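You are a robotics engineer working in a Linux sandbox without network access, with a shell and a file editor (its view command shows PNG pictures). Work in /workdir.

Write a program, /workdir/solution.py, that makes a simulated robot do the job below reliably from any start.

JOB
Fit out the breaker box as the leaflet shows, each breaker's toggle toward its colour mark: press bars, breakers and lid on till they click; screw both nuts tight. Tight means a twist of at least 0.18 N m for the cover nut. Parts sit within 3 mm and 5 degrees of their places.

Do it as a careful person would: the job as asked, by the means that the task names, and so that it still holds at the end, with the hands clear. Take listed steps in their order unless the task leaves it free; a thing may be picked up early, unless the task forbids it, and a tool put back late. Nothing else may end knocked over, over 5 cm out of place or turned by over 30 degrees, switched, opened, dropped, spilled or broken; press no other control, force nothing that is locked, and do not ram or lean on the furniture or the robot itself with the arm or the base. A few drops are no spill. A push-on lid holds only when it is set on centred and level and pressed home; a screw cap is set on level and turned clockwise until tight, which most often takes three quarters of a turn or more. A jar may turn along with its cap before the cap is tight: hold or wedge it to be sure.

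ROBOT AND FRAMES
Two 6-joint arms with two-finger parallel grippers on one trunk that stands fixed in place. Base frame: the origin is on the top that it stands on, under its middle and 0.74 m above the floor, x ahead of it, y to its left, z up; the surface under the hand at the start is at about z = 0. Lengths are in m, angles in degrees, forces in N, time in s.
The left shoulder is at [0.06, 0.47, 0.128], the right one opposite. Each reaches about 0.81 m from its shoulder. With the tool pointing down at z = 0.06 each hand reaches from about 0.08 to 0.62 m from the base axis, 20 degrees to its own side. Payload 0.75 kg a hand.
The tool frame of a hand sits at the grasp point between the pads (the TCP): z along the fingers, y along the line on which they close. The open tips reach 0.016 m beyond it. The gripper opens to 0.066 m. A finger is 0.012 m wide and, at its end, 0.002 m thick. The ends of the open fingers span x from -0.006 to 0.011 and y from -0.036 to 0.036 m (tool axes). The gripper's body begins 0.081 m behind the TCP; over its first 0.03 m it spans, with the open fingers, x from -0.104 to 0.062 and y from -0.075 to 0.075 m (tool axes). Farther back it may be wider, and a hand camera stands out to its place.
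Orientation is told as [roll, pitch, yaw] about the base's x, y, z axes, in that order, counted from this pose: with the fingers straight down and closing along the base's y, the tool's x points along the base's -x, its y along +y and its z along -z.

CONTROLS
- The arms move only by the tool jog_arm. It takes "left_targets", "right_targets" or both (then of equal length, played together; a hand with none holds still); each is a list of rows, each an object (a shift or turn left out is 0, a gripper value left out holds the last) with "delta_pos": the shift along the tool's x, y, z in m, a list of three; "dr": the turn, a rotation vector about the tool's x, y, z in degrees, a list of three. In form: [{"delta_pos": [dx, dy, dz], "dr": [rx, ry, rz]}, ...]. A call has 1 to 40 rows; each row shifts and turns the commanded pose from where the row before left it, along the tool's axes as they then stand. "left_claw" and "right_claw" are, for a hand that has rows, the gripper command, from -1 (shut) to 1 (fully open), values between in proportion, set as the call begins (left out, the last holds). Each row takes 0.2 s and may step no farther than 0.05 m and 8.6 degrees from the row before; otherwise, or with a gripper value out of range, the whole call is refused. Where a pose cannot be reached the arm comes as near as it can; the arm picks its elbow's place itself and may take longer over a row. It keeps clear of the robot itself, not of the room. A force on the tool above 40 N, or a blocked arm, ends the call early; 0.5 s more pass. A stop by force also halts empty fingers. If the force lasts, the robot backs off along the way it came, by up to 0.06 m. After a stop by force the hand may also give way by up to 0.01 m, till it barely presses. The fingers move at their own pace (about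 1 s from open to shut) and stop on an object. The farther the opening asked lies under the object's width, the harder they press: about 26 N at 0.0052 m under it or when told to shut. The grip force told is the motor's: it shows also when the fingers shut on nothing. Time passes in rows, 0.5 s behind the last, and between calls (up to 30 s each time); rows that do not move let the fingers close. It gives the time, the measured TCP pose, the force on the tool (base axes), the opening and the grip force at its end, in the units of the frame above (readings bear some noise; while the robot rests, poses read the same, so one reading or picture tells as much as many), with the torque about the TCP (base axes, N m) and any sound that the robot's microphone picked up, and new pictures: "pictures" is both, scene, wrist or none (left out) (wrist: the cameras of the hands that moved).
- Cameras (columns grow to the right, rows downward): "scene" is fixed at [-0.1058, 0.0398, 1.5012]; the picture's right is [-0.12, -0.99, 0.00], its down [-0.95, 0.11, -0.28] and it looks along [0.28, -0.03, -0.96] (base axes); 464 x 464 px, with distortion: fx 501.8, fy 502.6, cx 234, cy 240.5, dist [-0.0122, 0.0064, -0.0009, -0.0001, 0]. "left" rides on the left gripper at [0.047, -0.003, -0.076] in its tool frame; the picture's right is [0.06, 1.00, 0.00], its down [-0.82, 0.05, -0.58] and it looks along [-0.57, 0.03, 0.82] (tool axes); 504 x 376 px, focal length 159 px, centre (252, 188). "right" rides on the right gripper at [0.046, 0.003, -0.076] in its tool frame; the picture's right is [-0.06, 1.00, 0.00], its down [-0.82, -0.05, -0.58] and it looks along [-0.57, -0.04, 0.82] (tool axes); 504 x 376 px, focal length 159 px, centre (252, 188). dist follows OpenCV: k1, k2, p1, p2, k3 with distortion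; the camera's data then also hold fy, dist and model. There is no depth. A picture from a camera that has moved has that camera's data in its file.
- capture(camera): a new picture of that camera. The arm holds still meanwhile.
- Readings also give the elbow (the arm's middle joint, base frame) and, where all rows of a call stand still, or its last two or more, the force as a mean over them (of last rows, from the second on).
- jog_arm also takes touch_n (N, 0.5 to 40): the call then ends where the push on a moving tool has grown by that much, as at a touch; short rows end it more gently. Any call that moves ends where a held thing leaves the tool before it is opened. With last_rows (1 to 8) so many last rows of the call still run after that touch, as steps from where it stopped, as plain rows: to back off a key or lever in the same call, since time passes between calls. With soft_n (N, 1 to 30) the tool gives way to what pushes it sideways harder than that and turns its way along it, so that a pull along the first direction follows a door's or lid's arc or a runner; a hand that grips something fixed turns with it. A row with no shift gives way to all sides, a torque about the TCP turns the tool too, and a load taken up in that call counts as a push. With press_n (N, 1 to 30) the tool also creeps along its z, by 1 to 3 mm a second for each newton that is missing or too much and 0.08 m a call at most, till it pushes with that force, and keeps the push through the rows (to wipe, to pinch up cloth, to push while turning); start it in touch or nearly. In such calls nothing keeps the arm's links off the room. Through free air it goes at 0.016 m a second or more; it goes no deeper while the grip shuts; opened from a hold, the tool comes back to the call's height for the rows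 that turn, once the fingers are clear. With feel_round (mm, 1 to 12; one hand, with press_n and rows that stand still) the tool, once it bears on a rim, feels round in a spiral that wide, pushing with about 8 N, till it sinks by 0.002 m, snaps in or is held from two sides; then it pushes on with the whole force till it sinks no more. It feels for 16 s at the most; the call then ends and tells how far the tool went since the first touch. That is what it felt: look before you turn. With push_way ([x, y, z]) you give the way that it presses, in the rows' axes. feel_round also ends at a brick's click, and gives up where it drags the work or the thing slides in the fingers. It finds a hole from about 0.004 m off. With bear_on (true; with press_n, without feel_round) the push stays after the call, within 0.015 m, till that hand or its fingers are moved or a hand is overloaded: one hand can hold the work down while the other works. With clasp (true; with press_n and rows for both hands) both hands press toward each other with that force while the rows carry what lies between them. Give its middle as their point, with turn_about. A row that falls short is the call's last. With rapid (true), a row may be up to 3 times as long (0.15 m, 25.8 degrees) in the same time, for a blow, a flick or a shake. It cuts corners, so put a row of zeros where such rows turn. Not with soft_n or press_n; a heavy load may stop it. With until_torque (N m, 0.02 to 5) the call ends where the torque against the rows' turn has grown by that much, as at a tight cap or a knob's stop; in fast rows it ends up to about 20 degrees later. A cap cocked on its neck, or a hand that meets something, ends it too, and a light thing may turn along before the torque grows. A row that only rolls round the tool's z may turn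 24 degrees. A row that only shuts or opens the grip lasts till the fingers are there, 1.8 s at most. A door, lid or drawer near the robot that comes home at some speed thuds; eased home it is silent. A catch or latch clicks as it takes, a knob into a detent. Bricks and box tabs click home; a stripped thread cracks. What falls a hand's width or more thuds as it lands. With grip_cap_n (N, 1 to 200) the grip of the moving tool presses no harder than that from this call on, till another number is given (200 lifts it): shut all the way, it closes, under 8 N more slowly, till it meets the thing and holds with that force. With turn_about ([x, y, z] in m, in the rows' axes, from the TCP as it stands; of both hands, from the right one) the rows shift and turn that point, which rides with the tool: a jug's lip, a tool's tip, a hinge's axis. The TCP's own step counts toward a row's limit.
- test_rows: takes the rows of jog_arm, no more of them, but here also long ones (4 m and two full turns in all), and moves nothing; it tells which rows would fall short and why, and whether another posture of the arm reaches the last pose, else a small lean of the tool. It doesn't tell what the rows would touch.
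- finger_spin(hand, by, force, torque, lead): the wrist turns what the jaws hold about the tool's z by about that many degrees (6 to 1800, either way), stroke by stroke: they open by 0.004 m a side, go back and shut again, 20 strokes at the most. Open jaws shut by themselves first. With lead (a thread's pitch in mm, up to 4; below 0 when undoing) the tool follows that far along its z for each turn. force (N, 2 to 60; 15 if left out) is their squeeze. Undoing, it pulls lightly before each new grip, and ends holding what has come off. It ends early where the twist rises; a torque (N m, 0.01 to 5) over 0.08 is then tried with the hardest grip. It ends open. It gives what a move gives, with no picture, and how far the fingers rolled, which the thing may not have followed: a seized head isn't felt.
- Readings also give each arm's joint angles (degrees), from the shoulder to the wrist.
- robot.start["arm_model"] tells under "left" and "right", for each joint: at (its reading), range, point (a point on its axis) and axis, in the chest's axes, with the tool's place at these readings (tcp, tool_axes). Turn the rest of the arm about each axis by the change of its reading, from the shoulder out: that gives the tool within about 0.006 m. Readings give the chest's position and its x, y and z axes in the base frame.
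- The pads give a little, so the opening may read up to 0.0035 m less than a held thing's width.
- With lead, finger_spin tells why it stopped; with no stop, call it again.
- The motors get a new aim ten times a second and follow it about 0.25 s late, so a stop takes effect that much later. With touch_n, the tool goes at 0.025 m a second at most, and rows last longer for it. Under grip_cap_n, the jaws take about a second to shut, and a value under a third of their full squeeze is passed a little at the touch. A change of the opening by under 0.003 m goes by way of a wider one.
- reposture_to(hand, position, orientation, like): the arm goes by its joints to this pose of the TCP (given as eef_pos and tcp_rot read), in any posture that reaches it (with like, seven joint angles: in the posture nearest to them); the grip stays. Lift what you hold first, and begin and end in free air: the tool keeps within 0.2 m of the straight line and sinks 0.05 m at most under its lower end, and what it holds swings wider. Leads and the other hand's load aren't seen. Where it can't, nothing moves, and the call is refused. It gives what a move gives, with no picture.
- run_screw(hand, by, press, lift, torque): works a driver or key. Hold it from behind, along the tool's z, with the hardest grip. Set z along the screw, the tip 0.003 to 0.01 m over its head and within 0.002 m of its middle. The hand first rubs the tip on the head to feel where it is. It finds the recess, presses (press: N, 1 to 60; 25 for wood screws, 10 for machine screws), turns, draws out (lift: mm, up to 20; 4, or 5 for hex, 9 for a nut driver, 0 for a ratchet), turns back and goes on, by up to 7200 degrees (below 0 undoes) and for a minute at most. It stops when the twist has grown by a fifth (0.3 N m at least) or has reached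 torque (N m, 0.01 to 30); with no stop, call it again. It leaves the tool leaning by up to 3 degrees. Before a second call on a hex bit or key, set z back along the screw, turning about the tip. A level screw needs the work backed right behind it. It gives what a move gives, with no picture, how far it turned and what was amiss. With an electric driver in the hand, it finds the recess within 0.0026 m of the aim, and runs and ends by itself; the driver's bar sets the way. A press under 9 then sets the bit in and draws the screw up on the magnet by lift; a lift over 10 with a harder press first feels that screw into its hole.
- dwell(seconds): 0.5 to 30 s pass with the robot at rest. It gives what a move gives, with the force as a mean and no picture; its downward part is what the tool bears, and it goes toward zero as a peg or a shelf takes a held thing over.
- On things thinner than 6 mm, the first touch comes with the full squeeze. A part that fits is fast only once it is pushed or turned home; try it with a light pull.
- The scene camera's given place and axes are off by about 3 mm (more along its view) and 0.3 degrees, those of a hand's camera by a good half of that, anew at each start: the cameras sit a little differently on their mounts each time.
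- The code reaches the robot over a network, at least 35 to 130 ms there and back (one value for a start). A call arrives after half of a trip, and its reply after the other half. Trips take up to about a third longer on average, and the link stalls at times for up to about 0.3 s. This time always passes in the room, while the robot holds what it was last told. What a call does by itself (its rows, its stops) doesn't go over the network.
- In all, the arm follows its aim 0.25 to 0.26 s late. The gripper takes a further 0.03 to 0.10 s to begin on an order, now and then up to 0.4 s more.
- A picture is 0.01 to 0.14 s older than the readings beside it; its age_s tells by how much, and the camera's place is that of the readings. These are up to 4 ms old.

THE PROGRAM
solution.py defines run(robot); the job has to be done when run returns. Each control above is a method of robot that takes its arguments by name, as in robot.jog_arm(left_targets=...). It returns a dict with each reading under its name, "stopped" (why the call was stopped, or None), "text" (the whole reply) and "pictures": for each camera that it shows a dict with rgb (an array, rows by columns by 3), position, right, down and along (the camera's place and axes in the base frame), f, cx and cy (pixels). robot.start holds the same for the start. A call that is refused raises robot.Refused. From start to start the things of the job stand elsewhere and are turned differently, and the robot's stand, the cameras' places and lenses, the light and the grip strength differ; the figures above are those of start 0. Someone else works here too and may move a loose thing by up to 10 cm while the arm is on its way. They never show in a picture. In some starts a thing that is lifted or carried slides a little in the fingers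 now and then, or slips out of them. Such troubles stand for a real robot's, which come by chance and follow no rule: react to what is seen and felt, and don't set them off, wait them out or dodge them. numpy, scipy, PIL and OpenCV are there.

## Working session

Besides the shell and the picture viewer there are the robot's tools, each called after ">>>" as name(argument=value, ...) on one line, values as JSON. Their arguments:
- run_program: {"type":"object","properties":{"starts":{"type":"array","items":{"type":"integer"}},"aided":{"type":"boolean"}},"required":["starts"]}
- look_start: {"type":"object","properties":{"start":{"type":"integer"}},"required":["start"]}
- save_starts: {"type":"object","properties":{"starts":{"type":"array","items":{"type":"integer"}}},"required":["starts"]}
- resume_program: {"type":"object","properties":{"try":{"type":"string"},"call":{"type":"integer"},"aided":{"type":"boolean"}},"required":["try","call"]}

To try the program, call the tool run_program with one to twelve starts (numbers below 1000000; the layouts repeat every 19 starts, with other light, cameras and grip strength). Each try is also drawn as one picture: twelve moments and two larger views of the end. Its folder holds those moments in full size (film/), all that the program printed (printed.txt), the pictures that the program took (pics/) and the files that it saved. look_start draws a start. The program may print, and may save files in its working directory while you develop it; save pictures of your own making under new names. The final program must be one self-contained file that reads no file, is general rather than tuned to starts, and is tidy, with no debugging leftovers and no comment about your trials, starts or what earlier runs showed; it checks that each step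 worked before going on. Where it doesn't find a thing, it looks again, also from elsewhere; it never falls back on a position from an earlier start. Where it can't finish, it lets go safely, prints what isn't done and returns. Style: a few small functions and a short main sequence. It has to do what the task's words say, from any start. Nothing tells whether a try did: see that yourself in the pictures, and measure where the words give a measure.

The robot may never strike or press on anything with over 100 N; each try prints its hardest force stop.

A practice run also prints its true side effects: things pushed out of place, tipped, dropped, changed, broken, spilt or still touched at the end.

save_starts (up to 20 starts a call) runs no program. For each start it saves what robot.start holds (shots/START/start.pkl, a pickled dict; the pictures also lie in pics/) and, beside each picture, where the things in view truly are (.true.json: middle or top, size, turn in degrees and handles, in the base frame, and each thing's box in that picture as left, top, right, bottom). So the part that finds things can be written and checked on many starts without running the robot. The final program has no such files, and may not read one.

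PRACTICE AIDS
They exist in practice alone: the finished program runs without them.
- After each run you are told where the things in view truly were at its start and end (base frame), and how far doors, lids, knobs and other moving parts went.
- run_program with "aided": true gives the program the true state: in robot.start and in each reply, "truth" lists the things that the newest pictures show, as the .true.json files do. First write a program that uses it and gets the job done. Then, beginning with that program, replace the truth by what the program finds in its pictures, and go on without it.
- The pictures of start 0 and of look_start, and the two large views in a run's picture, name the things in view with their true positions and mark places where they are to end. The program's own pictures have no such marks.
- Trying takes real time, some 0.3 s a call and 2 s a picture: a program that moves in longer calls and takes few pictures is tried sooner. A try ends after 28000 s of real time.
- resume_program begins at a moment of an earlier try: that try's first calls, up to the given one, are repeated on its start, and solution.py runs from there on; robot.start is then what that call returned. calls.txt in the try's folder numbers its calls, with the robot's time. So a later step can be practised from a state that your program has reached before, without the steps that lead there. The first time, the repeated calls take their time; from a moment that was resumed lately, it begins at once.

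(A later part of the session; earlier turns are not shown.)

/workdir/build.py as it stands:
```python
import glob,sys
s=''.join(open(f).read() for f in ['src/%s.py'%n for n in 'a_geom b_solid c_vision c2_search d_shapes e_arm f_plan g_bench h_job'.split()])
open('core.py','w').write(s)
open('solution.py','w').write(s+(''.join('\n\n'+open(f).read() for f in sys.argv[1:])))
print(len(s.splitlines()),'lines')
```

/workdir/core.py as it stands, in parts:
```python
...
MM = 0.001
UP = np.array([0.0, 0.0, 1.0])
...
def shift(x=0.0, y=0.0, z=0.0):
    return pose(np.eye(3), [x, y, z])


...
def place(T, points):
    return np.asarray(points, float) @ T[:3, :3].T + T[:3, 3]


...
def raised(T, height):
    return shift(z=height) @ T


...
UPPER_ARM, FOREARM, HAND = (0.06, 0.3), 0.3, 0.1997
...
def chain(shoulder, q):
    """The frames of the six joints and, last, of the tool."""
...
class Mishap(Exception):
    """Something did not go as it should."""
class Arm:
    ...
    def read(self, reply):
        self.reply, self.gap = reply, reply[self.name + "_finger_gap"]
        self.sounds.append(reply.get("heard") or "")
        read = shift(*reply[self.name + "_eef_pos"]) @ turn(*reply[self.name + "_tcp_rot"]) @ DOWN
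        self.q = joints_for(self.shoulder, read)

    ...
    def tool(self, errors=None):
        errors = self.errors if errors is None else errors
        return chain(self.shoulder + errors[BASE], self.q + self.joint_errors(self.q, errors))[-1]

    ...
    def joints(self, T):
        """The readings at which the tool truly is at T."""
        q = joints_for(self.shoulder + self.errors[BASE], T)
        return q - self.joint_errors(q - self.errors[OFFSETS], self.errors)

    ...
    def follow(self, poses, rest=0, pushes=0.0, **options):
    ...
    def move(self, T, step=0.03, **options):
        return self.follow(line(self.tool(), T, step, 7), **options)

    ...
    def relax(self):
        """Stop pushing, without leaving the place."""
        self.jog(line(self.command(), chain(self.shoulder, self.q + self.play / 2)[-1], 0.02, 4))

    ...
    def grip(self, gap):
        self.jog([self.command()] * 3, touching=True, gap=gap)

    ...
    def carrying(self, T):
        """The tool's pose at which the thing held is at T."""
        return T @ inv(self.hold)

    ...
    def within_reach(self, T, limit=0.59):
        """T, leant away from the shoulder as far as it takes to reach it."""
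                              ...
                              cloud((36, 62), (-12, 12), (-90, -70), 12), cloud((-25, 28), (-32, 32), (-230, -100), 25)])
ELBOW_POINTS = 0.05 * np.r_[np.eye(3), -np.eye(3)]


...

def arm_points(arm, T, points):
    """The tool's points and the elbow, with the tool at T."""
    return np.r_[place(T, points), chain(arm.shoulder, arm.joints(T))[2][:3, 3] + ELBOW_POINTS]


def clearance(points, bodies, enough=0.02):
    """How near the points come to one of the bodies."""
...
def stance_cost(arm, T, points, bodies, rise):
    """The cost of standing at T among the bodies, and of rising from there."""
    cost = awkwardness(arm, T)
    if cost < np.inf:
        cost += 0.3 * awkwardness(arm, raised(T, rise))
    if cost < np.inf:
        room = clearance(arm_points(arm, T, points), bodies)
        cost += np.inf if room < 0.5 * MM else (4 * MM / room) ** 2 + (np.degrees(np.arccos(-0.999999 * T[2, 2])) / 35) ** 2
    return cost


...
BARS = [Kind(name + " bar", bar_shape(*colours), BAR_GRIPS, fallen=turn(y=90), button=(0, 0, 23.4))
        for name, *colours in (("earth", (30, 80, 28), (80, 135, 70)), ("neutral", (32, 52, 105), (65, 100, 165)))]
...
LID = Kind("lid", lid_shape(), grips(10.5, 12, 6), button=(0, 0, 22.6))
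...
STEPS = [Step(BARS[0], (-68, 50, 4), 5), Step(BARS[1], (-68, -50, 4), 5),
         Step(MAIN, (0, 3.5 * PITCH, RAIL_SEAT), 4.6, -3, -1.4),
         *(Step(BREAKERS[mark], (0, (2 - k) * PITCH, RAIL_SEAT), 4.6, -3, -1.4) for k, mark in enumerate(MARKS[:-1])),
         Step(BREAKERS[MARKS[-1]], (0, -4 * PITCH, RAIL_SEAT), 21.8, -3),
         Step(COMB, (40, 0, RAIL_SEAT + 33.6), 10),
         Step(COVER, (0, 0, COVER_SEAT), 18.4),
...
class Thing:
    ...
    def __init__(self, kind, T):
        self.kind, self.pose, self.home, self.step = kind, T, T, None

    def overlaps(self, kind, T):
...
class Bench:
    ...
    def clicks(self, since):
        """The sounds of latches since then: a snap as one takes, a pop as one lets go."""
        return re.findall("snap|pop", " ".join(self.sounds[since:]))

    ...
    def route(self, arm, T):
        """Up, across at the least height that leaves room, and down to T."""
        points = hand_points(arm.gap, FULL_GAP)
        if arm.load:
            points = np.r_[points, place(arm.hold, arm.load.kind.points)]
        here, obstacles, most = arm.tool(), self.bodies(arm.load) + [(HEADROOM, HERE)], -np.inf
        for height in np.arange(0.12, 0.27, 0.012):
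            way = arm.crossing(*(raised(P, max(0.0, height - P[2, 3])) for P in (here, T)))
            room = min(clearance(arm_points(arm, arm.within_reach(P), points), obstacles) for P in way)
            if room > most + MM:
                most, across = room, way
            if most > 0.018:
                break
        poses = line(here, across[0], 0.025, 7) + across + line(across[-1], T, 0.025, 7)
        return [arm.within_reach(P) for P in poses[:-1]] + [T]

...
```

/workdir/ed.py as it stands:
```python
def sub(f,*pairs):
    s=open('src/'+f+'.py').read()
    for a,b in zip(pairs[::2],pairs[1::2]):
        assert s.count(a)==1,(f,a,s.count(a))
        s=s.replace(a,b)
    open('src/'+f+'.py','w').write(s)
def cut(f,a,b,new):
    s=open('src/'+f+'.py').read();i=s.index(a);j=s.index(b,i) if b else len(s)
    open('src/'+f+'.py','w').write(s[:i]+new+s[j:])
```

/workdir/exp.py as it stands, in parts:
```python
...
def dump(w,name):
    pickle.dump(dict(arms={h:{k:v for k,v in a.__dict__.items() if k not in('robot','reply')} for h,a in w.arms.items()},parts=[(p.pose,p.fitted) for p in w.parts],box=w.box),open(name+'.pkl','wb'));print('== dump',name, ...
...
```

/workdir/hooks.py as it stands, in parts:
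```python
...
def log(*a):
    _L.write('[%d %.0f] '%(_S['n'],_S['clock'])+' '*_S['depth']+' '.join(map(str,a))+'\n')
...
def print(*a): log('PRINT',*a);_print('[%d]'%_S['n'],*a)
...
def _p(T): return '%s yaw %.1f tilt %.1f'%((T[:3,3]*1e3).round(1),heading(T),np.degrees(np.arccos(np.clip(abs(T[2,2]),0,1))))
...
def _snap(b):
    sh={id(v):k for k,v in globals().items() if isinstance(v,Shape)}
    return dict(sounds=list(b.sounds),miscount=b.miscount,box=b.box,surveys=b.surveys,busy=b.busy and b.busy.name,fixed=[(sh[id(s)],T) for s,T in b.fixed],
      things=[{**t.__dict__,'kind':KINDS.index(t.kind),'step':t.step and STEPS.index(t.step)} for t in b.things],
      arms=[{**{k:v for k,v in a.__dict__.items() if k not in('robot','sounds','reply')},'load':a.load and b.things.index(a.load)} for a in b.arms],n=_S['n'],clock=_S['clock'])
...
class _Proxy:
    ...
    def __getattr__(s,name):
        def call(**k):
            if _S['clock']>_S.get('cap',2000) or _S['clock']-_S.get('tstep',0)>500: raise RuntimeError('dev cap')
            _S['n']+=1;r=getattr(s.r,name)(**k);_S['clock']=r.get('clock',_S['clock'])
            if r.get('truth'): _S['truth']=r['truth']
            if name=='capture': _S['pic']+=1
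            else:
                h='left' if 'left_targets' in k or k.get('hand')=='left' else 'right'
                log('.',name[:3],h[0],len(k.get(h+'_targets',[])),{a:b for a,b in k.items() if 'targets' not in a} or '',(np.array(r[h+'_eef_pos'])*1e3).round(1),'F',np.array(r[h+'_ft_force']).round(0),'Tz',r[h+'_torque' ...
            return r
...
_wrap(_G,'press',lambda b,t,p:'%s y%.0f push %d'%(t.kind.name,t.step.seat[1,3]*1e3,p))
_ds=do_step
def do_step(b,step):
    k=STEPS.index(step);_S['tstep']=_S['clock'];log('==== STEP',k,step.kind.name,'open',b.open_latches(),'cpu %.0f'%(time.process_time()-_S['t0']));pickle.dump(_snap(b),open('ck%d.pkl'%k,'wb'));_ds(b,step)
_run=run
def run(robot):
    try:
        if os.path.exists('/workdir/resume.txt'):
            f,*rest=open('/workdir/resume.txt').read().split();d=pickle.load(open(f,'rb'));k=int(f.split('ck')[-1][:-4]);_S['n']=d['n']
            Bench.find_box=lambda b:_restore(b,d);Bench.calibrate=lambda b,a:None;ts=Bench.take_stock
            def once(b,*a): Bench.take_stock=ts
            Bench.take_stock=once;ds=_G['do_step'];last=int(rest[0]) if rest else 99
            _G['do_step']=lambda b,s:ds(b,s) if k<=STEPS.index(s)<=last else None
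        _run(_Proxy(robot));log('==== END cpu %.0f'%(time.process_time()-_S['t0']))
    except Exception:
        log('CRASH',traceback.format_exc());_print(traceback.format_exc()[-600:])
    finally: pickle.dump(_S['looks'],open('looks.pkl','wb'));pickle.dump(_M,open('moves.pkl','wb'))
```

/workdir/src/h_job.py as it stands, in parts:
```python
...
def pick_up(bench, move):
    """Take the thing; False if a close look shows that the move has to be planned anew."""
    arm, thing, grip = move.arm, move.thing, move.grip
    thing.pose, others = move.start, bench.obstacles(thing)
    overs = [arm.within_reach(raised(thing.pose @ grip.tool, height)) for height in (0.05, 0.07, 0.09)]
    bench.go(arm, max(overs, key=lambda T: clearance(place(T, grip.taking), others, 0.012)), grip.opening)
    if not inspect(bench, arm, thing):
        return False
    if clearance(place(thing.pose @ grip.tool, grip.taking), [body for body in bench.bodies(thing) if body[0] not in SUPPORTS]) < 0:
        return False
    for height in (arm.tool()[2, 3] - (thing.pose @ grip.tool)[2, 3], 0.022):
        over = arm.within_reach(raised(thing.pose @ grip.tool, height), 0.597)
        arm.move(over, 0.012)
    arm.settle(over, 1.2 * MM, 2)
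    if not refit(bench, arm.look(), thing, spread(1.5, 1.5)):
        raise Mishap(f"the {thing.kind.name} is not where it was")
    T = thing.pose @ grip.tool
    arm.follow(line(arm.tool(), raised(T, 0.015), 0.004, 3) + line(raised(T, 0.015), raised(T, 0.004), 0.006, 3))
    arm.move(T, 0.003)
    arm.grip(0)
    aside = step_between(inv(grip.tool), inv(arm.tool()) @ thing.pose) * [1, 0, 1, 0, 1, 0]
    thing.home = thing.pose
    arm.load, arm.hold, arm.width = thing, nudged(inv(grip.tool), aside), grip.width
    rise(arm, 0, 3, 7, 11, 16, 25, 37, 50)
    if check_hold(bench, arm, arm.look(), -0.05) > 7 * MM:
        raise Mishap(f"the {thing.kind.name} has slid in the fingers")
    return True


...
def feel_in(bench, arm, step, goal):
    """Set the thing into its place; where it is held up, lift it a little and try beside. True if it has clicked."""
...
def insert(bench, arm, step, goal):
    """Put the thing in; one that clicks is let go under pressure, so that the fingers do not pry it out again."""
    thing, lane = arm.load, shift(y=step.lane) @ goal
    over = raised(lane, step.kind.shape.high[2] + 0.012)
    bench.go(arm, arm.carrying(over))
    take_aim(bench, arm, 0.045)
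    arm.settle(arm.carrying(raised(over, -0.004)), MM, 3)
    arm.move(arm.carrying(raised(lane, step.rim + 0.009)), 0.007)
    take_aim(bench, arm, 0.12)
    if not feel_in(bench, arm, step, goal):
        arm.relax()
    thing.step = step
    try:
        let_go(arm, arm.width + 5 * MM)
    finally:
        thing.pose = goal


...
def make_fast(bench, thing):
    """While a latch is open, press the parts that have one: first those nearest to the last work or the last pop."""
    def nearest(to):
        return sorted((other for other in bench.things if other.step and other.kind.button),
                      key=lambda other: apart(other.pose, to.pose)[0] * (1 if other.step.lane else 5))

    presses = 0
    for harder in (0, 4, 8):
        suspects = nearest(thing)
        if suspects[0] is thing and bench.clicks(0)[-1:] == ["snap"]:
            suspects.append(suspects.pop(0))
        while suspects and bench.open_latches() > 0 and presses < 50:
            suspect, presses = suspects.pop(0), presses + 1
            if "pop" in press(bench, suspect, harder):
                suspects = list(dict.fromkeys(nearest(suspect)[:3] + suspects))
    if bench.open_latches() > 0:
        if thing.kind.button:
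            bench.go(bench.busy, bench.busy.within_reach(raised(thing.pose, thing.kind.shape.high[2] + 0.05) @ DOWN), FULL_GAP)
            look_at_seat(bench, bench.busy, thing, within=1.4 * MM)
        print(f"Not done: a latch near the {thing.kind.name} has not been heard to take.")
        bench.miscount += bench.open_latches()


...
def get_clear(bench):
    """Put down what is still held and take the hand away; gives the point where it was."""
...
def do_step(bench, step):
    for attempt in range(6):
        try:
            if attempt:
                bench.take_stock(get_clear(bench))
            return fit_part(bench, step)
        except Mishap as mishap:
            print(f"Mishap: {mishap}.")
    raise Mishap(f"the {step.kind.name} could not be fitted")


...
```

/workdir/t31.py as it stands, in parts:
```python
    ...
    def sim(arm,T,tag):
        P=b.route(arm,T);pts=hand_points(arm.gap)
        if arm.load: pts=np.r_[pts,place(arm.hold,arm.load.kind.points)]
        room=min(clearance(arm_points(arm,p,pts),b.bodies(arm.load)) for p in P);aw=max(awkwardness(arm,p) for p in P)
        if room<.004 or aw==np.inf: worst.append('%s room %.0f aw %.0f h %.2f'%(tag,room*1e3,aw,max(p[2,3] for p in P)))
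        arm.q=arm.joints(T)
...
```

```bash
cd /workdir && cat > /tmp/e.py <<'E'
exec(open('ed.py').read())
sub('f_plan','''ELBOW_POINTS = 0.05 * np.r_[np.eye(3), -np.eye(3)]
''','''BALL = np.r_[np.eye(3), -np.eye(3)]
''','''    """The tool's points and the elbow, with the tool at T."""
    return np.r_[place(T, points), chain(arm.shoulder, arm.joints(T))[2][:3, 3] + ELBOW_POINTS]''',
'''    """The tool's points, the elbow and the bend of the upper arm, with the tool at T."""
    _, upper_arm, elbow, *_ = chain(arm.shoulder, arm.joints(T))
    return np.r_[place(T, points), elbow[:3, 3] + 0.05 * BALL, place(upper_arm, UPPER_ARM[1] * UP) + 0.042 * BALL]''',
'''        self.kind, self.pose, self.home, self.step = kind, T, T, None
''','''        self.kind, self.pose, self.home, self.step, self.clicked = kind, T, T, None, False
''')
sub('h_job','''    if not feel_in(bench, arm, step, goal):
        arm.relax()''','''    thing.clicked = feel_in(bench, arm, step, goal)
    if not thing.clicked or step.kind in BARS:  # under pressure the fingers would slip down round a bar's socket
        arm.relax()''',
'''        return sorted((other for other in bench.things if other.step and other.kind.button),
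''','''        return sorted((other for other in ([thing] if thing.kind is LID else bench.things) if other.step and other.kind.button),
''','''if suspects[0] is thing and bench.clicks(0)[-1:] == ["snap"]:''','''if suspects[0] is thing and thing.clicked:''',
'''    arm.move(T, 0.003)
    arm.grip(0)
    aside =''','''    if arm.tool()[2, 3] > T[2, 3] + MM:
        arm.move(T, 0.003)
    arm.grip(0)
    aside =''','for attempt in range(6):','for attempt in range(12):')
E
python3 /tmp/e.py && python3 build.py hooks.py && (python3 t31.py 0 1 2 3 4 5 6 7 8 9 > o1.txt & python3 t31.py 10 11 12 13 14 15 16 17 18 > o2.txt; wait; cat o1.txt o2.txt | cut -c1-330)
```

```text
1583 lines
0 ear:r5/1.9 neu:l10/2.0 mai:r15/1.1 blu:r15/1.4 red:r15/1.4 yel:r15/1.4 yel:r15/1.4 blu:r10/1.4 red:r10/1.3 yel:r10/1.3 com:r20/3.3 cov:l10/1.4 nut:r25/2.2 nut:r0/1.2 lid:l10/0.5 11s []
1 ear:r5/1.9 neu:l35/4.6 mai:r5/0.2 blu:r10/1.2 red:r10/1.2 yel:r10/1.1 yel:r10/1.1 blu:r10/1.1 red:r10/1.1 yel:r10/1.1 com:r20/3.5 cov:l25/2.4 nut:l5/1.2 nut:r0/1.2 lid:l25/1.5 11s ['cover carry room 3 aw 1 h 0.20']
2 ear:r20/3.8 neu:l10/2.1 mai:r25/1.5 blu:r20/1.9 red:r15/1.7 yel:r15/1.5 yel:r10/1.4 blu:r10/1.3 red:r10/1.3 yel:r10/1.2 com:l25/5.3 cov:l5/1.2 nut:l0/1.2 nut:r0/1.2 lid:l5/0.4 10s []
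3 ear:r10/2.2 neu:l0/1.9 mai:r25/1.5 blu:r20/1.9 red:r15/1.7 yel:r15/1.5 yel:r10/1.4 blu:r10/1.3 red:r10/1.3 yel:r10/1.2 com:l25/5.3 cov:l5/1.2 nut:l0/1.2 nut:r0/1.2 lid:l5/0.4 10s []
4 ear:r20/2.6 neu:l0/1.9 mai:r30/2.4 blu:r25/2.4 red:r20/2.0 yel:r20/1.7 yel:r15/1.5 blu:r15/1.4 red:r15/1.4 yel:r15/1.4 com:l10/2.8 cov:l0/1.1 nut:l0/1.2 nut:l10/1.4 lid:l0/0.3 11s []
5 ear:r15/4.6 neu:r0/1.9 mai:r10/3.6(via 0.43 -0.06) mai:l30/1.8 blu:r25/2.4 red:r20/2.0 yel:r20/1.7 yel:r15/1.5 blu:r15/1.4 red:r15/1.4 yel:r15/1.4 com:l10/2.8 cov:l0/1.1 nut:l25/2.6 nut:r0/1.2 lid:l0/0.3 16s []
6 ear:l10/2.0 neu:l0/1.9 mai:r30/2.4 blu:r25/2.4 red:r20/2.0 yel:r20/1.7 yel:r15/1.5 blu:r15/1.4 red:r15/1.4 yel:r15/1.4 com:l10/2.8 cov:l0/1.1 nut:l0/1.2 nut:r0/1.2 lid:l0/0.3 10s []
7 ear:r15/2.3 neu:l15/2.9 mai:r25/1.5 blu:r20/1.9 red:r15/1.7 yel:r15/1.5 yel:r10/1.4 blu:r10/1.3 red:r10/1.3 yel:r10/1.2 com:l25/5.3 cov:l5/1.2 nut:l10/1.4 nut:r10/1.3 lid:l5/0.4 10s []
8 ear:l15/2.5 neu:l0/1.9 mai:r30/2.2 blu:r25/2.4 red:r20/2.0 yel:r20/1.7 yel:r15/1.5 blu:r15/1.4 red:r15/1.4 yel:r15/1.4 com:l10/2.8 cov:l0/1.1 nut:l0/1.2 nut:r0/1.2 lid:l0/0.3 10s ['main block to room -4 aw 0 h 0.17']
9 ear:r15/2.3 neu:r0/7.4(via 0.43 -0.16) neu:r0/1.9 mai:r15/1.1 blu:r15/1.4 red:r15/1.4 yel:r15/1.4 yel:r15/1.4 blu:r10/1.4 red:r10/1.3 yel:r10/1.3 com:r20/3.3 cov:l10/1.4 nut:l5/1.2 nut:r0/1.2 lid:l10/0.5 15s []
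10 ear:r10/2.0 neu:l0/1.9 mai:r20/1.0 blu:r15/1.6 red:r15/1.4 yel:r15/1.4 yel:r15/1.4 blu:r15/1.4 red:r15/1.4 yel:r15/1.4 com:l20/3.3 cov:l0/1.2 nut:l0/1.2 nut:r0/1.2 lid:l0/0.3 11s []
11 ear:l0/1.9 neu:l5/2.0 !!no main block is to be seen blu:r20/1.0 red:r15/1.7 yel:r15/1.5 yel:r10/1.4 blu:r10/1.3 red:r10/1.3 yel:r10/1.2 com:l25/5.3 cov:l5/1.2 nut:l10/1.6 nut:r0/1.2 lid:l5/0.4 9s []
12 ear:r10/2.3 neu:r0/1.9 mai:r20/2.9 blu:r20/1.9 red:r15/1.7 yel:r15/1.5 yel:r10/1.4 blu:r10/1.3 red:r10/1.3 yel:r10/1.2 com:l25/5.3 cov:l5/1.2 nut:r40/3.9 nut:r15/1.7 lid:l5/0.4 10s []
13 ear:l0/2.0 neu:r0/1.9 mai:r30/2.2 blu:r25/2.4 red:r20/2.0 yel:r20/1.7 yel:r15/1.5 blu:r15/1.4 red:r15/1.4 yel:r15/1.4 com:l10/2.8 cov:l0/1.1 nut:l0/1.2 nut:r0/1.2 lid:l0/0.3 11s []
14 ear:r0/2.1 neu:r25/3.3 mai:r15/0.6 blu:r10/1.4 red:r10/1.3 yel:r10/1.3 yel:r10/1.2 blu:r10/1.2 red:r10/1.1 yel:r10/1.1 com:r25/5.3 cov:l15/1.7 nut:l0/1.2 nut:l40/3.9 lid:l10/0.8 9s []
15 ear:l0/1.9 neu:r5/1.9 mai:r35/2.9 blu:r30/3.0 red:r25/2.5 yel:r20/2.1 yel:r20/1.8 blu:r15/1.6 red:r15/1.5 yel:r10/1.4 com:l20/3.5 cov:l0/1.1 nut:l0/1.2 nut:r0/1.2 lid:l0/0.3 10s []
16 ear:r0/1.9 neu:r0/1.9 mai:r10/0.5 blu:r10/1.2 red:r10/1.2 yel:r10/1.1 yel:r10/1.1 blu:r10/1.1 red:r10/1.1 yel:r10/1.1 com:r20/3.5 cov:l25/2.4 nut:l5/1.3 nut:r30/3.7 lid:l25/1.5 10s []
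17 ear:r105/28.1(via 0.42 -0.31) ear:r50/17.9(via 0.46 0.08) ear:l5/2.0 neu:l0/1.9 mai:r75/9.2(via 0.51 -0.06) mai:l40/7.1(via 0.28 0.40) mai:l0/0.1 blu:r30/3.0 red:r25/2.5 yel:r20/2.1 yel:r20/1.8 blu:r15/1.6 red:r15/1.5 yel:r10/1.4 com:l20/3.5 cov:l0/1.1 nut:l0/1.2 nut:r0/1.2 lid:l0/0.3 42s []
18 ear:r10/2.2 neu:r30/3.5 mai:r25/1.5 blu:r20/1.9 red:r15/1.7 yel:r15/1.5 yel:r10/1.4 blu:r10/1.3 red:r10/1.3 yel:r10/1.2 com:l25/5.3 cov:l5/1.2 nut:l0/1.2 nut:r5/1.2 lid:l5/0.4 10s []
```

```bash
cd /workdir && cat > /tmp/e.py <<'E'
exec(open('ed.py').read())
sub('f_plan','''def arm_points(arm, T, points):
    """The tool's points, the elbow and the bend of the upper arm, with the tool at T."""
    _, upper_arm, elbow, *_ = chain(arm.shoulder, arm.joints(T))
    return np.r_[place(T, points), elbow[:3, 3] + 0.05 * BALL, place(upper_arm, UPPER_ARM[1] * UP) + 0.042 * BALL]''',
'''def elbow_points(arm, T):
    """Points round the elbow and the bend of the upper arm, with the tool at T."""
    _, upper_arm, elbow, *_ = chain(arm.shoulder, arm.joints(T))
    return np.r_[elbow[:3, 3] + 0.05 * BALL, place(upper_arm, UPPER_ARM[1] * UP) + 0.038 * BALL]''',
'''        room = clearance(arm_points(arm, T, points), bodies)
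''','''        room = clearance(np.r_[place(T, points), elbow_points(arm, raised(T, 0.08))], bodies)
''')
sub('g_bench','clearance(arm_points(arm, arm.within_reach(P), points), obstacles)','clearance(place(arm.within_reach(P), points), obstacles)')
E
python3 /tmp/e.py && python3 build.py hooks.py && sed -i 's/arm_points(arm,p,pts)/np.r_[place(p,pts),elbow_points(arm,p)]/' t31.py && (python3 t31.py 0 1 2 3 4 5 6 7 8 9 > o1.txt & python3 t31.py 10 11 12 13 14 15 16 17 18 > o2.txt; wait; cat o1.txt o2.txt | sed 's/ blu.*com/ com/' | cut -c1-250); cat src/c2_search.py
```

```text
1583 lines
0 ear:r5/1.9 neu:l10/2.0 mai:r15/1.1 com:r20/3.3 cov:l10/1.4 nut:r25/2.2 nut:r0/1.2 lid:l10/0.5 9s []
1 ear:r5/1.9 neu:l35/4.6 mai:r5/0.2 com:r20/3.5 cov:l25/2.5 nut:l5/1.2 nut:r0/1.2 lid:l25/1.5 9s []
2 ear:r20/3.8 neu:l10/2.1 mai:r25/1.5 com:l25/5.3 cov:l5/1.2 nut:l0/1.2 nut:r0/1.2 lid:l5/0.4 9s []
3 ear:r10/2.2 neu:l0/1.9 mai:r25/1.5 com:l25/5.3 cov:l5/1.2 nut:l0/1.2 nut:r0/1.2 lid:l5/0.4 9s []
4 ear:r20/2.6 neu:l0/1.9 mai:r30/2.4 com:l10/2.8 cov:l0/1.1 nut:l0/1.2 nut:l10/1.4 lid:l0/0.3 9s []
5 ear:r15/4.6 neu:r0/1.9 mai:r10/3.6(via 0.43 -0.06) mai:l30/1.8 com:l10/2.8 cov:l0/1.1 nut:l25/2.6 nut:r0/1.2 lid:l0/0.3 14s []
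6 ear:l10/2.0 neu:l0/1.9 mai:r30/2.4 com:l10/2.8 cov:l0/1.1 nut:l0/1.2 nut:r0/1.2 lid:l0/0.3 9s []
7 ear:r15/2.3 neu:l15/2.9 mai:r25/1.5 com:l25/5.3 cov:l5/1.2 nut:l10/1.4 nut:r10/1.3 lid:l5/0.4 8s []
8 ear:l15/2.5 neu:l0/1.9 mai:r30/2.2 com:l10/2.8 cov:l0/1.1 nut:l0/1.2 nut:r0/1.2 lid:l0/0.3 9s ['main block to room 0 aw 0 h 0.17']
9 ear:r15/2.3 neu:r0/7.4(via 0.43 -0.16) neu:r0/1.9 mai:r15/1.1 com:r20/3.3 cov:l10/1.4 nut:l5/1.2 nut:r0/1.2 lid:l10/0.5 15s []
10 ear:r10/2.0 neu:l0/1.9 mai:r20/1.0 com:l20/3.3 cov:l0/1.2 nut:l0/1.2 nut:r0/1.2 lid:l0/0.3 9s []
11 ear:l0/1.9 neu:l5/2.0 !!no main block is to be seen com:l25/5.3 cov:l5/1.2 nut:l10/1.6 nut:r0/1.2 lid:l5/0.4 8s []
12 ear:r10/2.3 neu:r0/1.9 mai:r20/2.9 com:l25/5.3 cov:l5/1.2 nut:r40/3.9 nut:r15/1.7 lid:l5/0.4 8s []
13 ear:l0/2.0 neu:r0/1.9 mai:r30/2.2 com:l10/2.8 cov:l0/1.1 nut:l0/1.2 nut:r0/1.2 lid:l0/0.3 9s []
14 ear:r0/2.1 neu:r25/3.3 mai:r15/0.6 com:r25/5.3 cov:l15/1.7 nut:l0/1.2 nut:l40/3.9 lid:l10/0.8 8s []
15 ear:l0/1.9 neu:r5/1.9 mai:r35/2.9 com:l20/3.5 cov:l0/1.1 nut:l0/1.2 nut:r0/1.2 lid:l0/0.3 9s []
16 ear:r0/1.9 neu:r0/1.9 mai:r10/0.5 com:r20/3.5 cov:l25/2.4 nut:l5/1.3 nut:r30/3.7 lid:l25/1.5 8s []
17 ear:r105/28.1(via 0.42 -0.31) ear:r50/17.9(via 0.46 0.08) ear:l5/2.0 neu:l0/1.9 mai:r75/9.2(via 0.51 -0.06) mai:l40/7.1(via 0.28 0.40) mai:l0/0.1 com:l20/3.5 cov:l0/1.1 nut:l0/1.2 nut:r0/1.2 lid:l0/0.3 39s []
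18 ear:r10/2.2 neu:r30/3.5 mai:r25/1.5 com:l25/5.3 cov:l5/1.2 nut:l0/1.2 nut:r5/1.2 lid:l5/0.4 9s []


# ---------------------------------------------------------------- searching the table for a shape

TABLE = np.array([[0.06, -0.76], [0.68, 0.76]])  # corners of the area that is searched


def clearness(view, points, hidden):
    """How well a picture shows these points: near, from above and not hidden."""
    uv, depth = view.project(points)
    way = view.pose[:3, 3] - points
    distance = np.linalg.norm(way, axis=-1)
    free = (1 - sample(hidden, uv)) * view.inside(uv, 2) * (depth > 0.02)
    return free * (way[..., 2] / distance) ** 6 * (view.focal[0] * MM / distance) ** 2


def silhouettes(view, bodies):
    """The pixels that the fingers or the bodies take up."""
    mask = np.zeros_like(view.hidden)
    for shape, T in bodies:
        for solid in shape.solids:
            uv, depth = view.project(place(T, np.linspace(solid.edges[:, 0], solid.edges[:, 1], 12).reshape(-1, 3)))
            if depth.max() > 0.02:
                cv2.fillConvexPoly(mask, cv2.convexHull(uv[depth > 0.005].clip(-9000, 9000).round().astype(np.int32)), 1)
    return np.maximum(view.hidden, cv2.dilate(mask, np.ones((3, 3))))


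def slopes(image):
    """An image's colour slopes along both axes, scaled to about one at every clear edge."""
    smooth = cv2.GaussianBlur(image[..., :3] @ CHANNELS, (0, 0), 0.8)
    both = np.dstack([cv2.Sobel(smooth, -1, 1, 0), cv2.Sobel(smooth, -1, 0, 1)]) / 8
    return both / np.sqrt(cv2.GaussianBlur((both ** 2).sum(2), (0, 0), 1) + 12)[..., None]


def rarity(view, mask):
    """How rare each pixel's colour is in the picture, from 0 to 1: small parts stand out by that."""
    logs = np.log(cv2.GaussianBlur(view.rgb, (0, 0), 1) + 15) @ CHANNELS * [3, 22, 22] + [-10, 20, 20]
    bins = logs.clip(0, 39).astype(int) @ [1600, 40, 1]
    counts = gaussian_filter(np.bincount(bins.ravel(), 1 - mask.ravel(), 40 ** 3).reshape(40, 40, 40), 0.8)
    return np.float32(1 / (1 + (counts.ravel()[bins] / 60) ** 2))


def layer(views, masks, cell, height):
    """The slopes and the rarity of what lies at this height, pieced together from the pictures; rows run along x."""
    grid = np.stack(np.meshgrid(*(np.arange(*ends, cell) for ends in TABLE.T), [height], indexing="ij"), -1)[:, :, 0]
    total, weights = 0, 3e-3
    for view, mask in zip(views, masks):
        weight = cv2.erode(clearness(view, grid, mask), np.ones((3, 3))).astype(np.float32)[..., None]
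        image = sample(np.dstack([cv2.GaussianBlur(view.rgb, (0, 0), 0.25 * cell / MM), rarity(view, mask)]), view.project(grid)[0])
        total, weights = total + weight * np.dstack([slopes(image), image[..., 3]]), weights + weight
    return total / weights


def portrait(shape, rest, half, cell):
    """The shape's colours and footprint from straight above, and the height of the top at or beside each cell."""
    size, eye = 2 * int(half / cell) + 1, 5.0
    view = View(dict(right=(0, 1, 0), down=(1, 0, 0), along=-UP, position=eye * UP, f=3 * eye / cell,
                     cx=1.5 * size, cy=1.5 * size, rgb=np.zeros((1, 1, 3))))
    colours, depth, owner = cast(view, [(shape, rest)], np.dstack(np.meshgrid(*[np.arange(3.0 * size)] * 2)))
    colours[owner < 0] = np.mean([MAT, MAT, MAT, WOOD], 0)
    heights = cv2.dilate(np.where(owner < 0, 0, eye - depth), np.ones((11, 11)))[1::3, 1::3]
    image = np.dstack([colours, owner == 0])
    return cv2.resize(image, (size, size), interpolation=cv2.INTER_AREA), np.round(heights / 0.012) * 0.012


def likely_poses(views, masks, shape, rest, yaws, count):
    """Where, outside the masks, the shape best matches the pictures, lying as rest says."""
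    radius = np.linalg.norm(place(rest, shape.edges)[..., :2], axis=-1).max()
    cell = np.clip(radius / 16, 2 * MM, 3 * MM) if radius < 0.1 else 5 * MM
    colours, heights = portrait(shape, rest, radius + 4 * cell, cell)
    edges = np.linalg.norm(slopes(colours), axis=2)
    layers = {h: layer(views, masks, cell, h) for h in np.unique(heights) if edges[heights == h].sum() > 0.2 * edges.sum()}
    best, best_yaw, middle = -1, 0, [len(colours) // 2] * 2
    for yaw in np.arange(0, yaws, 130 * cell / radius):
        turning = cv2.getRotationMatrix2D(middle, yaw, 1)
        turned = cv2.warpAffine(colours, turning, heights.shape, borderMode=cv2.BORDER_REPLICATE)
        level = cv2.warpAffine(heights, turning, heights.shape, flags=cv2.INTER_NEAREST)
        outline, footprint = slopes(turned), turned[..., 3] * (radius < 0.04) / turned[..., 3].sum()
        pattern = np.dstack([outline / (outline ** 2)[np.isin(level, list(layers))].sum(), 0.5 * footprint])
        match = sum(cv2.matchTemplate(image[..., k], pattern[..., k] * (level == h)[..., None], cv2.TM_CCORR)
                    for h, image in layers.items() for k in (slice(3), slice(3, 7)))
        best, best_yaw = np.maximum(best, match), np.where(match > best, yaw, best_yaw)
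    peaks = np.argwhere((best == cv2.dilate(best, np.ones((9, 9)))) & (best > 0.15))
    peaks = peaks[np.argsort(-best[tuple(peaks.T)])[:count]]
    return [shift(*TABLE[0] + cell * (peak + middle)) @ turn(z=best_yaw[tuple(peak)]) @ rest for peak in peaks]


def hue_error(view, shape, T, others):
    """How far the picture's hues on the body are from the body's own."""
    uv = view.project(place(T, shape.edges.reshape(-1, 3)))[0].clip(0, view.size - 1)
    uv = np.dstack(np.meshgrid(*np.linspace(uv.min(0), uv.max(0), 50).T))
    colours, _, owner = cast(view, [(shape, T)] + others, uv)
    own = (owner == 0) & (sample(view.hidden, uv) == 0)
    return np.linalg.norm(unit(sample(view.rgb, uv)[own] + 20) - unit(colours[own] + 20), axis=1).mean() if own.any() else 1.0
```

```bash
cd /workdir && cat > /tmp/e.py <<'E'
s=open('hooks.py').read()
s=s.replace("_S.get('cap',2000) or _S['clock']-_S.get('tstep',0)>500: raise RuntimeError('dev cap')","_S.get('cap',2000): raise RuntimeError('dev cap')\n            if _S['clock']-_S.get('tstep',0)>700: _S['tstep']=_S['clock'];raise TimeoutError('dev step cap')")
s=s.replace("_ds=do_step\n",'''_ins=insert
def insert(b,arm,step,goal):
    k=STEPS.index(step)
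    if k in _S.get('drops',()):
        _S['drops'].remove(k);P=b.route(arm,arm.carrying(raised(shift(y=step.lane)@goal,step.kind.shape.high[2]+.012)));u=_S['rng'].random();n=int(u*len(P))
        if n: arm.follow(P[:n])
        log('DROP',step.kind.name,'at %.2f'%u,_p(arm.tool()@arm.hold));load,arm.load=arm.load,None
        arm.follow(P[n:n+2],gap=arm.width+.005,touching=True);arm.grip(0);arm.load=load
        raise Mishap('test drop')
    return _ins(b,arm,step,goal)
_ds=do_step
''')
s=s.replace("pickle.dump(_snap(b),open('ck%d.pkl'%k,'wb'));_ds(b,step)","""pickle.dump(_snap(b),open('ck%d.pkl'%k,'wb'))
    try: _ds(b,step)
    except (Mishap,TimeoutError) as e:
        if 'drops' not in _S: raise
        print('SKIP',k,e)
        with contextlib.suppress(Mishap): get_clear(b)""")
s=s.replace("        _run(_Proxy(robot));","""        if os.path.exists('/workdir/drops.txt'):
            seed,*odds=map(float,open('/workdir/drops.txt').read().split());_S['cap']=3500
            _S['rng']=np.random.default_rng(int(seed+np.sum(robot.start['pictures']['scene']['position'])*1e4)%100000);_S['drops']=[k for k,p in enumerate(odds) if _S['rng'].random()<p];log('DROPS',_S['drops'])
        _run(_Proxy(robot));""")
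open('hooks.py','w').write(s)
E
python3 /tmp/e.py && python3 build.py hooks.py && echo "1 .4 .4 .3 .3 .3 .3 .3 .3 .3 .3 0 .5 .5 .5 .6" > drops.txt
```

```text
1583 lines
```

>>> run_program(starts=[38,39,40,42], aided=true)

```text
start 38: the program ran to its end; ended at 2222 s after 1207 calls; force stops 0; side effects: none; picture: runs/024_start38/film.png
truly, at the start (base frame, m): busbar comb middle [0.46, -0.025, 0.024], turned -90.0 degrees; breaker box cover middle [0.341, 0.36, 0.045], turned -10.0 degrees; earth terminal bar middle [0.416, -0.047, 0.021], turned -117.0 degrees; neutral terminal bar middle [0.405, 0.057, 0.021], turned 18.0 degrees; main breaker block middle [0.459, -0.467, 0.043], turned -11.0 degrees; twenty amp breaker middle [0.395, -0.24, 0.046], turned -90.0 degrees; ten amp breaker middle [0.25, -0.36, 0.046], turned -90.0 degrees; sixteen amp breaker middle [0.25, -0.24, 0.046], turned -90.0 degrees; sixteen amp breaker middle [0.395, -0.36, 0.046], turned -90.0 degrees; twenty amp breaker middle [0.25, -0.42, 0.046], turned -90.0 degrees; ten amp breaker middle [0.395, -0.3, 0.046], turned -90.0 degrees; sixteen amp breaker middle [0.25, -0.3, 0.046], turned -90.0 degrees; cover nut middle [0.485, -0.225, 0.019], turned -66.0 degrees; cover nut middle [0.169, -0.26, 0.019], turned 153.0 degrees; window lid middle [0.384, 0.186, 0.021], turned -9.0 degrees; breaker box back middle [0.265, -0.025, 0.052], turned -90.0 degrees
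truly, at the end (base frame, m): breaker box cover middle [0.265, -0.023, 0.059], turned -90.0 degrees; main breaker block middle [0.265, 0.04, 0.054], turned -90.0 degrees; twenty amp breaker middle [0.264, -0.06, 0.054], turned -90.0 degrees; ten amp breaker middle [0.264, -0.078, 0.054], turned -90.0 degrees; sixteen amp breaker middle [0.264, -0.097, 0.054], turned -91.0 degrees; sixteen amp breaker middle [0.264, -0.042, 0.054], turned -90.0 degrees; twenty amp breaker middle [0.265, 0.013, 0.054], turned -90.0 degrees; ten amp breaker middle [0.265, -0.006, 0.054], turned -90.0 degrees; sixteen amp breaker middle [0.265, -0.024, 0.054], turned -90.0 degrees; cover nut middle [0.515, -0.202, 0.015], turned -72.0 degrees; cover nut middle [0.265, 0.101, 0.09], turned 30.0 degrees; window lid middle [0.265, -0.023, 0.099], turned 90.0 degrees; breaker box back middle [0.265, -0.024, 0.052], turned -90.0 degrees; breaker box work board middle [0.325, -0.024, 0.01], turned -90.0 degrees
[85] Mishap: test drop.
[101] Mishap: there is no way to take the earth bar to its place.
[182] Mishap: test drop.
[283] Mishap: test drop.
[336] Mishap: test drop.
[511] Mishap: test drop.
[610] Mishap: test drop.
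[733] Mishap: test drop.
[850] Mishap: test drop.
[946] Mishap: there is no way to take the nut to its place.
[1106] Mishap: no nut is to be seen.
[1143] SKIP 13 dev step cap
[1159] Mishap: test drop.

start 39: the program ran to its end; ended at 1003 s after 615 calls; force stops 0; side effects: none; picture: runs/024_start39/film.png
truly, at the start (base frame, m): busbar comb middle [0.51, -0.075, 0.024], turned -90.0 degrees; breaker box cover middle [0.302, 0.326, 0.045], turned 27.0 degrees; earth terminal bar middle [0.453, -0.103, 0.021], turned -134.0 degrees; neutral terminal bar middle [0.482, -0.029, 0.021], turned -78.0 degrees; main breaker block middle [0.335, -0.622, 0.037], turned 48.0 degrees; twenty amp breaker middle [0.445, -0.29, 0.046], turned -90.0 degrees; ten amp breaker middle [0.3, -0.41, 0.046], turned -90.0 degrees; sixteen amp breaker middle [0.3, -0.29, 0.046], turned -90.0 degrees; sixteen amp breaker middle [0.445, -0.41, 0.046], turned -90.0 degrees; twenty amp breaker middle [0.3, -0.47, 0.046], turned -90.0 degrees; ten amp breaker middle [0.445, -0.35, 0.046], turned -90.0 degrees; sixteen amp breaker middle [0.3, -0.35, 0.046], turned -90.0 degrees; cover nut middle [0.494, 0.131, 0.019], turned 61.0 degrees; cover nut middle [0.47, -0.25, 0.019], turned 132.0 degrees; window lid middle [0.375, 0.137, 0.021], turned 0.0 degrees; breaker box back middle [0.315, -0.075, 0.052], turned -90.0 degrees
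truly, at the end (base frame, m): breaker box cover middle [0.314, -0.075, 0.059], turned -90.0 degrees; main breaker block middle [0.314, -0.012, 0.054], turned -90.0 degrees; twenty amp breaker middle [0.314, -0.112, 0.054], turned -90.0 degrees; ten amp breaker middle [0.314, -0.13, 0.054], turned -90.0 degrees; sixteen amp breaker middle [0.314, -0.094, 0.054], turned -91.0 degrees; sixteen amp breaker middle [0.314, -0.148, 0.054], turned -90.0 degrees; twenty amp breaker middle [0.314, -0.039, 0.054], turned -90.0 degrees; ten amp breaker middle [0.314, -0.057, 0.054], turned -90.0 degrees; sixteen amp breaker middle [0.314, -0.076, 0.054], turned -90.0 degrees; cover nut middle [0.315, 0.049, 0.09], turned 160.0 degrees; cover nut middle [0.314, -0.201, 0.09], turned -158.0 degrees; window lid middle [0.314, -0.075, 0.099], turned 90.0 degrees; breaker box back middle [0.314, -0.076, 0.052], turned -90.0 degrees; breaker box work board middle [0.374, -0.075, 0.01], turned -90.0 degrees
[214] Mishap: test drop.
[378] Mishap: test drop.

start 40: the program ran to its end; ended at 1718 s after 926 calls; force stops 0; side effects: none; picture: runs/024_start40/film.png
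truly, at the start (base frame, m): busbar comb middle [0.51, 0.025, 0.024], turned -90.0 degrees; breaker box cover middle [0.362, 0.44, 0.045], turned 177.0 degrees; earth terminal bar middle [0.482, -0.043, 0.021], turned 92.0 degrees; neutral terminal bar middle [0.532, 0.156, 0.021], turned -18.0 degrees; main breaker block middle [0.504, -0.408, 0.046], turned -43.0 degrees; twenty amp breaker middle [0.445, -0.19, 0.046], turned -90.0 degrees; ten amp breaker middle [0.3, -0.31, 0.046], turned -90.0 degrees; sixteen amp breaker middle [0.3, -0.19, 0.046], turned -90.0 degrees; sixteen amp breaker middle [0.445, -0.31, 0.046], turned -90.0 degrees; twenty amp breaker middle [0.3, -0.37, 0.046], turned -90.0 degrees; ten amp breaker middle [0.445, -0.25, 0.046], turned -90.0 degrees; sixteen amp breaker middle [0.3, -0.25, 0.046], turned -90.0 degrees; cover nut middle [0.507, 0.203, 0.019], turned -90.0 degrees; cover nut middle [0.48, -0.149, 0.019], turned 41.0 degrees; window lid middle [0.375, 0.237, 0.021], turned 0.0 degrees; breaker box back middle [0.315, 0.025, 0.052], turned -90.0 degrees
truly, at the end (base frame, m): breaker box cover middle [0.312, 0.024, 0.059], turned 90.0 degrees; main breaker block middle [0.312, 0.089, 0.054], turned -90.0 degrees; twenty amp breaker middle [0.312, -0.012, 0.054], turned -90.0 degrees; ten amp breaker middle [0.312, 0.043, 0.054], turned -90.0 degrees; sixteen amp breaker middle [0.312, -0.048, 0.054], turned -90.0 degrees; sixteen amp breaker middle [0.312, 0.025, 0.054], turned -90.0 degrees; twenty amp breaker middle [0.312, 0.061, 0.054], turned -90.0 degrees; ten amp breaker middle [0.312, -0.03, 0.054], turned -90.0 degrees; sixteen amp breaker middle [0.312, 0.007, 0.054], turned -90.0 degrees; cover nut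 middle [0.312, 0.15, 0.09], turned 45.0 degrees; cover nut middle [0.312, -0.1, 0.09], turned -49.0 degrees; window lid middle [0.312, 0.024, 0.099], turned -90.0 degrees; breaker box back middle [0.312, 0.025, 0.052], turned -90.0 degrees
[137] Mishap: test drop.
[220] Mishap: test drop.
[381] Mishap: test drop.
[611] Mishap: test drop.
[631] Mishap: the nut is not where it was.
[651] Mishap: the nut is not where it was.
[669] Mishap: the nut is not where it was.
[696] Mishap: there is no way to take the nut to its place.
[730] Mishap: the nut cannot be taken as it has to be.
[747] Mishap: the nut is not where it was.
[773] Mishap: there is no way to take the nut to its place.
[890] SKIP 13 dev step cap

start 42: the program ran to its end; ended at 1800 s after 1028 calls; force stops 0; side effects: none; picture: runs/024_start42/film.png
truly, at the start (base frame, m): busbar comb middle [0.46, 0.075, 0.024], turned -90.0 degrees; breaker box cover middle [0.356, 0.519, 0.045], turned 5.0 degrees; earth terminal bar middle [0.523, -0.198, 0.017], turned -31.0 degrees; neutral terminal bar middle [0.439, 0.289, 0.021], turned -61.0 degrees; main breaker block middle [0.347, -0.415, 0.042], turned -15.0 degrees; twenty amp breaker middle [0.395, -0.14, 0.046], turned -90.0 degrees; ten amp breaker middle [0.25, -0.26, 0.046], turned -90.0 degrees; sixteen amp breaker middle [0.25, -0.14, 0.046], turned -90.0 degrees; sixteen amp breaker middle [0.395, -0.26, 0.046], turned -90.0 degrees; twenty amp breaker middle [0.25, -0.32, 0.046], turned -90.0 degrees; ten amp breaker middle [0.395, -0.2, 0.046], turned -90.0 degrees; sixteen amp breaker middle [0.25, -0.2, 0.046], turned -90.0 degrees; cover nut middle [0.468, 0.192, 0.019], turned -125.0 degrees; cover nut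 middle [0.382, 0.18, 0.019], turned -152.0 degrees; window lid middle [0.287, 0.303, 0.021], turned -180.0 degrees; breaker box work board middle [0.325, 0.075, 0.01], turned -90.0 degrees
truly, at the end (base frame, m): breaker box cover middle [0.264, 0.075, 0.059], turned -90.0 degrees; earth terminal bar middle [0.423, 0.022, 0.021], turned 177.0 degrees; main breaker block middle [0.264, 0.138, 0.054], turned -90.0 degrees; twenty amp breaker middle [0.264, 0.038, 0.054], turned -91.0 degrees; ten amp breaker middle [0.264, 0.02, 0.054], turned -91.0 degrees; sixteen amp breaker middle [0.264, 0.002, 0.054], turned -90.0 degrees; sixteen amp breaker middle [0.264, 0.056, 0.054], turned -91.0 degrees; twenty amp breaker middle [0.264, 0.111, 0.054], turned -90.0 degrees; ten amp breaker middle [0.264, 0.093, 0.054], turned -90.0 degrees; sixteen amp breaker middle [0.264, 0.075, 0.054], turned -90.0 degrees; cover nut middle [0.264, 0.2, 0.09], turned -8.0 degrees; cover nut middle [0.264, -0.05, 0.09], turned -15.0 degrees; window lid middle [0.299, 0.403, 0.021], turned -173.0 degrees; breaker box back middle [0.264, 0.075, 0.052], turned -90.0 degrees; breaker box work board middle [0.324, 0.075, 0.01], turned -90.0 degrees
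[82] Mishap: test drop.
[109] Mishap: there is no way to take the earth bar to its place.
[127] Mishap: there is no way to take the earth bar to its place.
[143] Mishap: there is no way to take the earth bar to its place.
[155] Mishap: there is no way to take the earth bar to its place.
[167] Mishap: there is no way to take the earth bar to its place.
[179] Mishap: there is no way to take the earth bar to its place.
[187] Mishap: there is no way to take the earth bar to its place.
[201] Mishap: there is no way to take the earth bar to its place.
[213] Mishap: there is no way to take the earth bar to its place.
[221] Mishap: there is no way to take the earth bar to its place.
[233] Mishap: there is no way to take the earth bar to its place.
[233] SKIP 0 the earth bar could not be fitted
[248] Mishap: test drop.
[375] Mishap: test drop.
[792] Mishap: test drop.
[897] Mishap: the lid is not where it was.
[915] Mishap: there is no way to take the lid to its place.
[927] Mishap: there is no way to take the lid to its place.
[939] Mishap: there is no way to take the lid to its place.
[951] Mishap: there is no way to take the lid to its place.
[959] Mishap: there is no way to take the lid to its place.
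[971] Mishap: there is no way to take the lid to its place.
[983] Mishap: there is no way to take the lid to its place.
[991] Mishap: there is no way to take the lid to its place.
[1005] Mishap: there is no way to take the lid to its place.
[1017] Mishap: there is no way to take the lid to its place.
[1025] Mishap: there is no way to take the lid to its place.
[1025] SKIP 14 the lid could not be fitted
```

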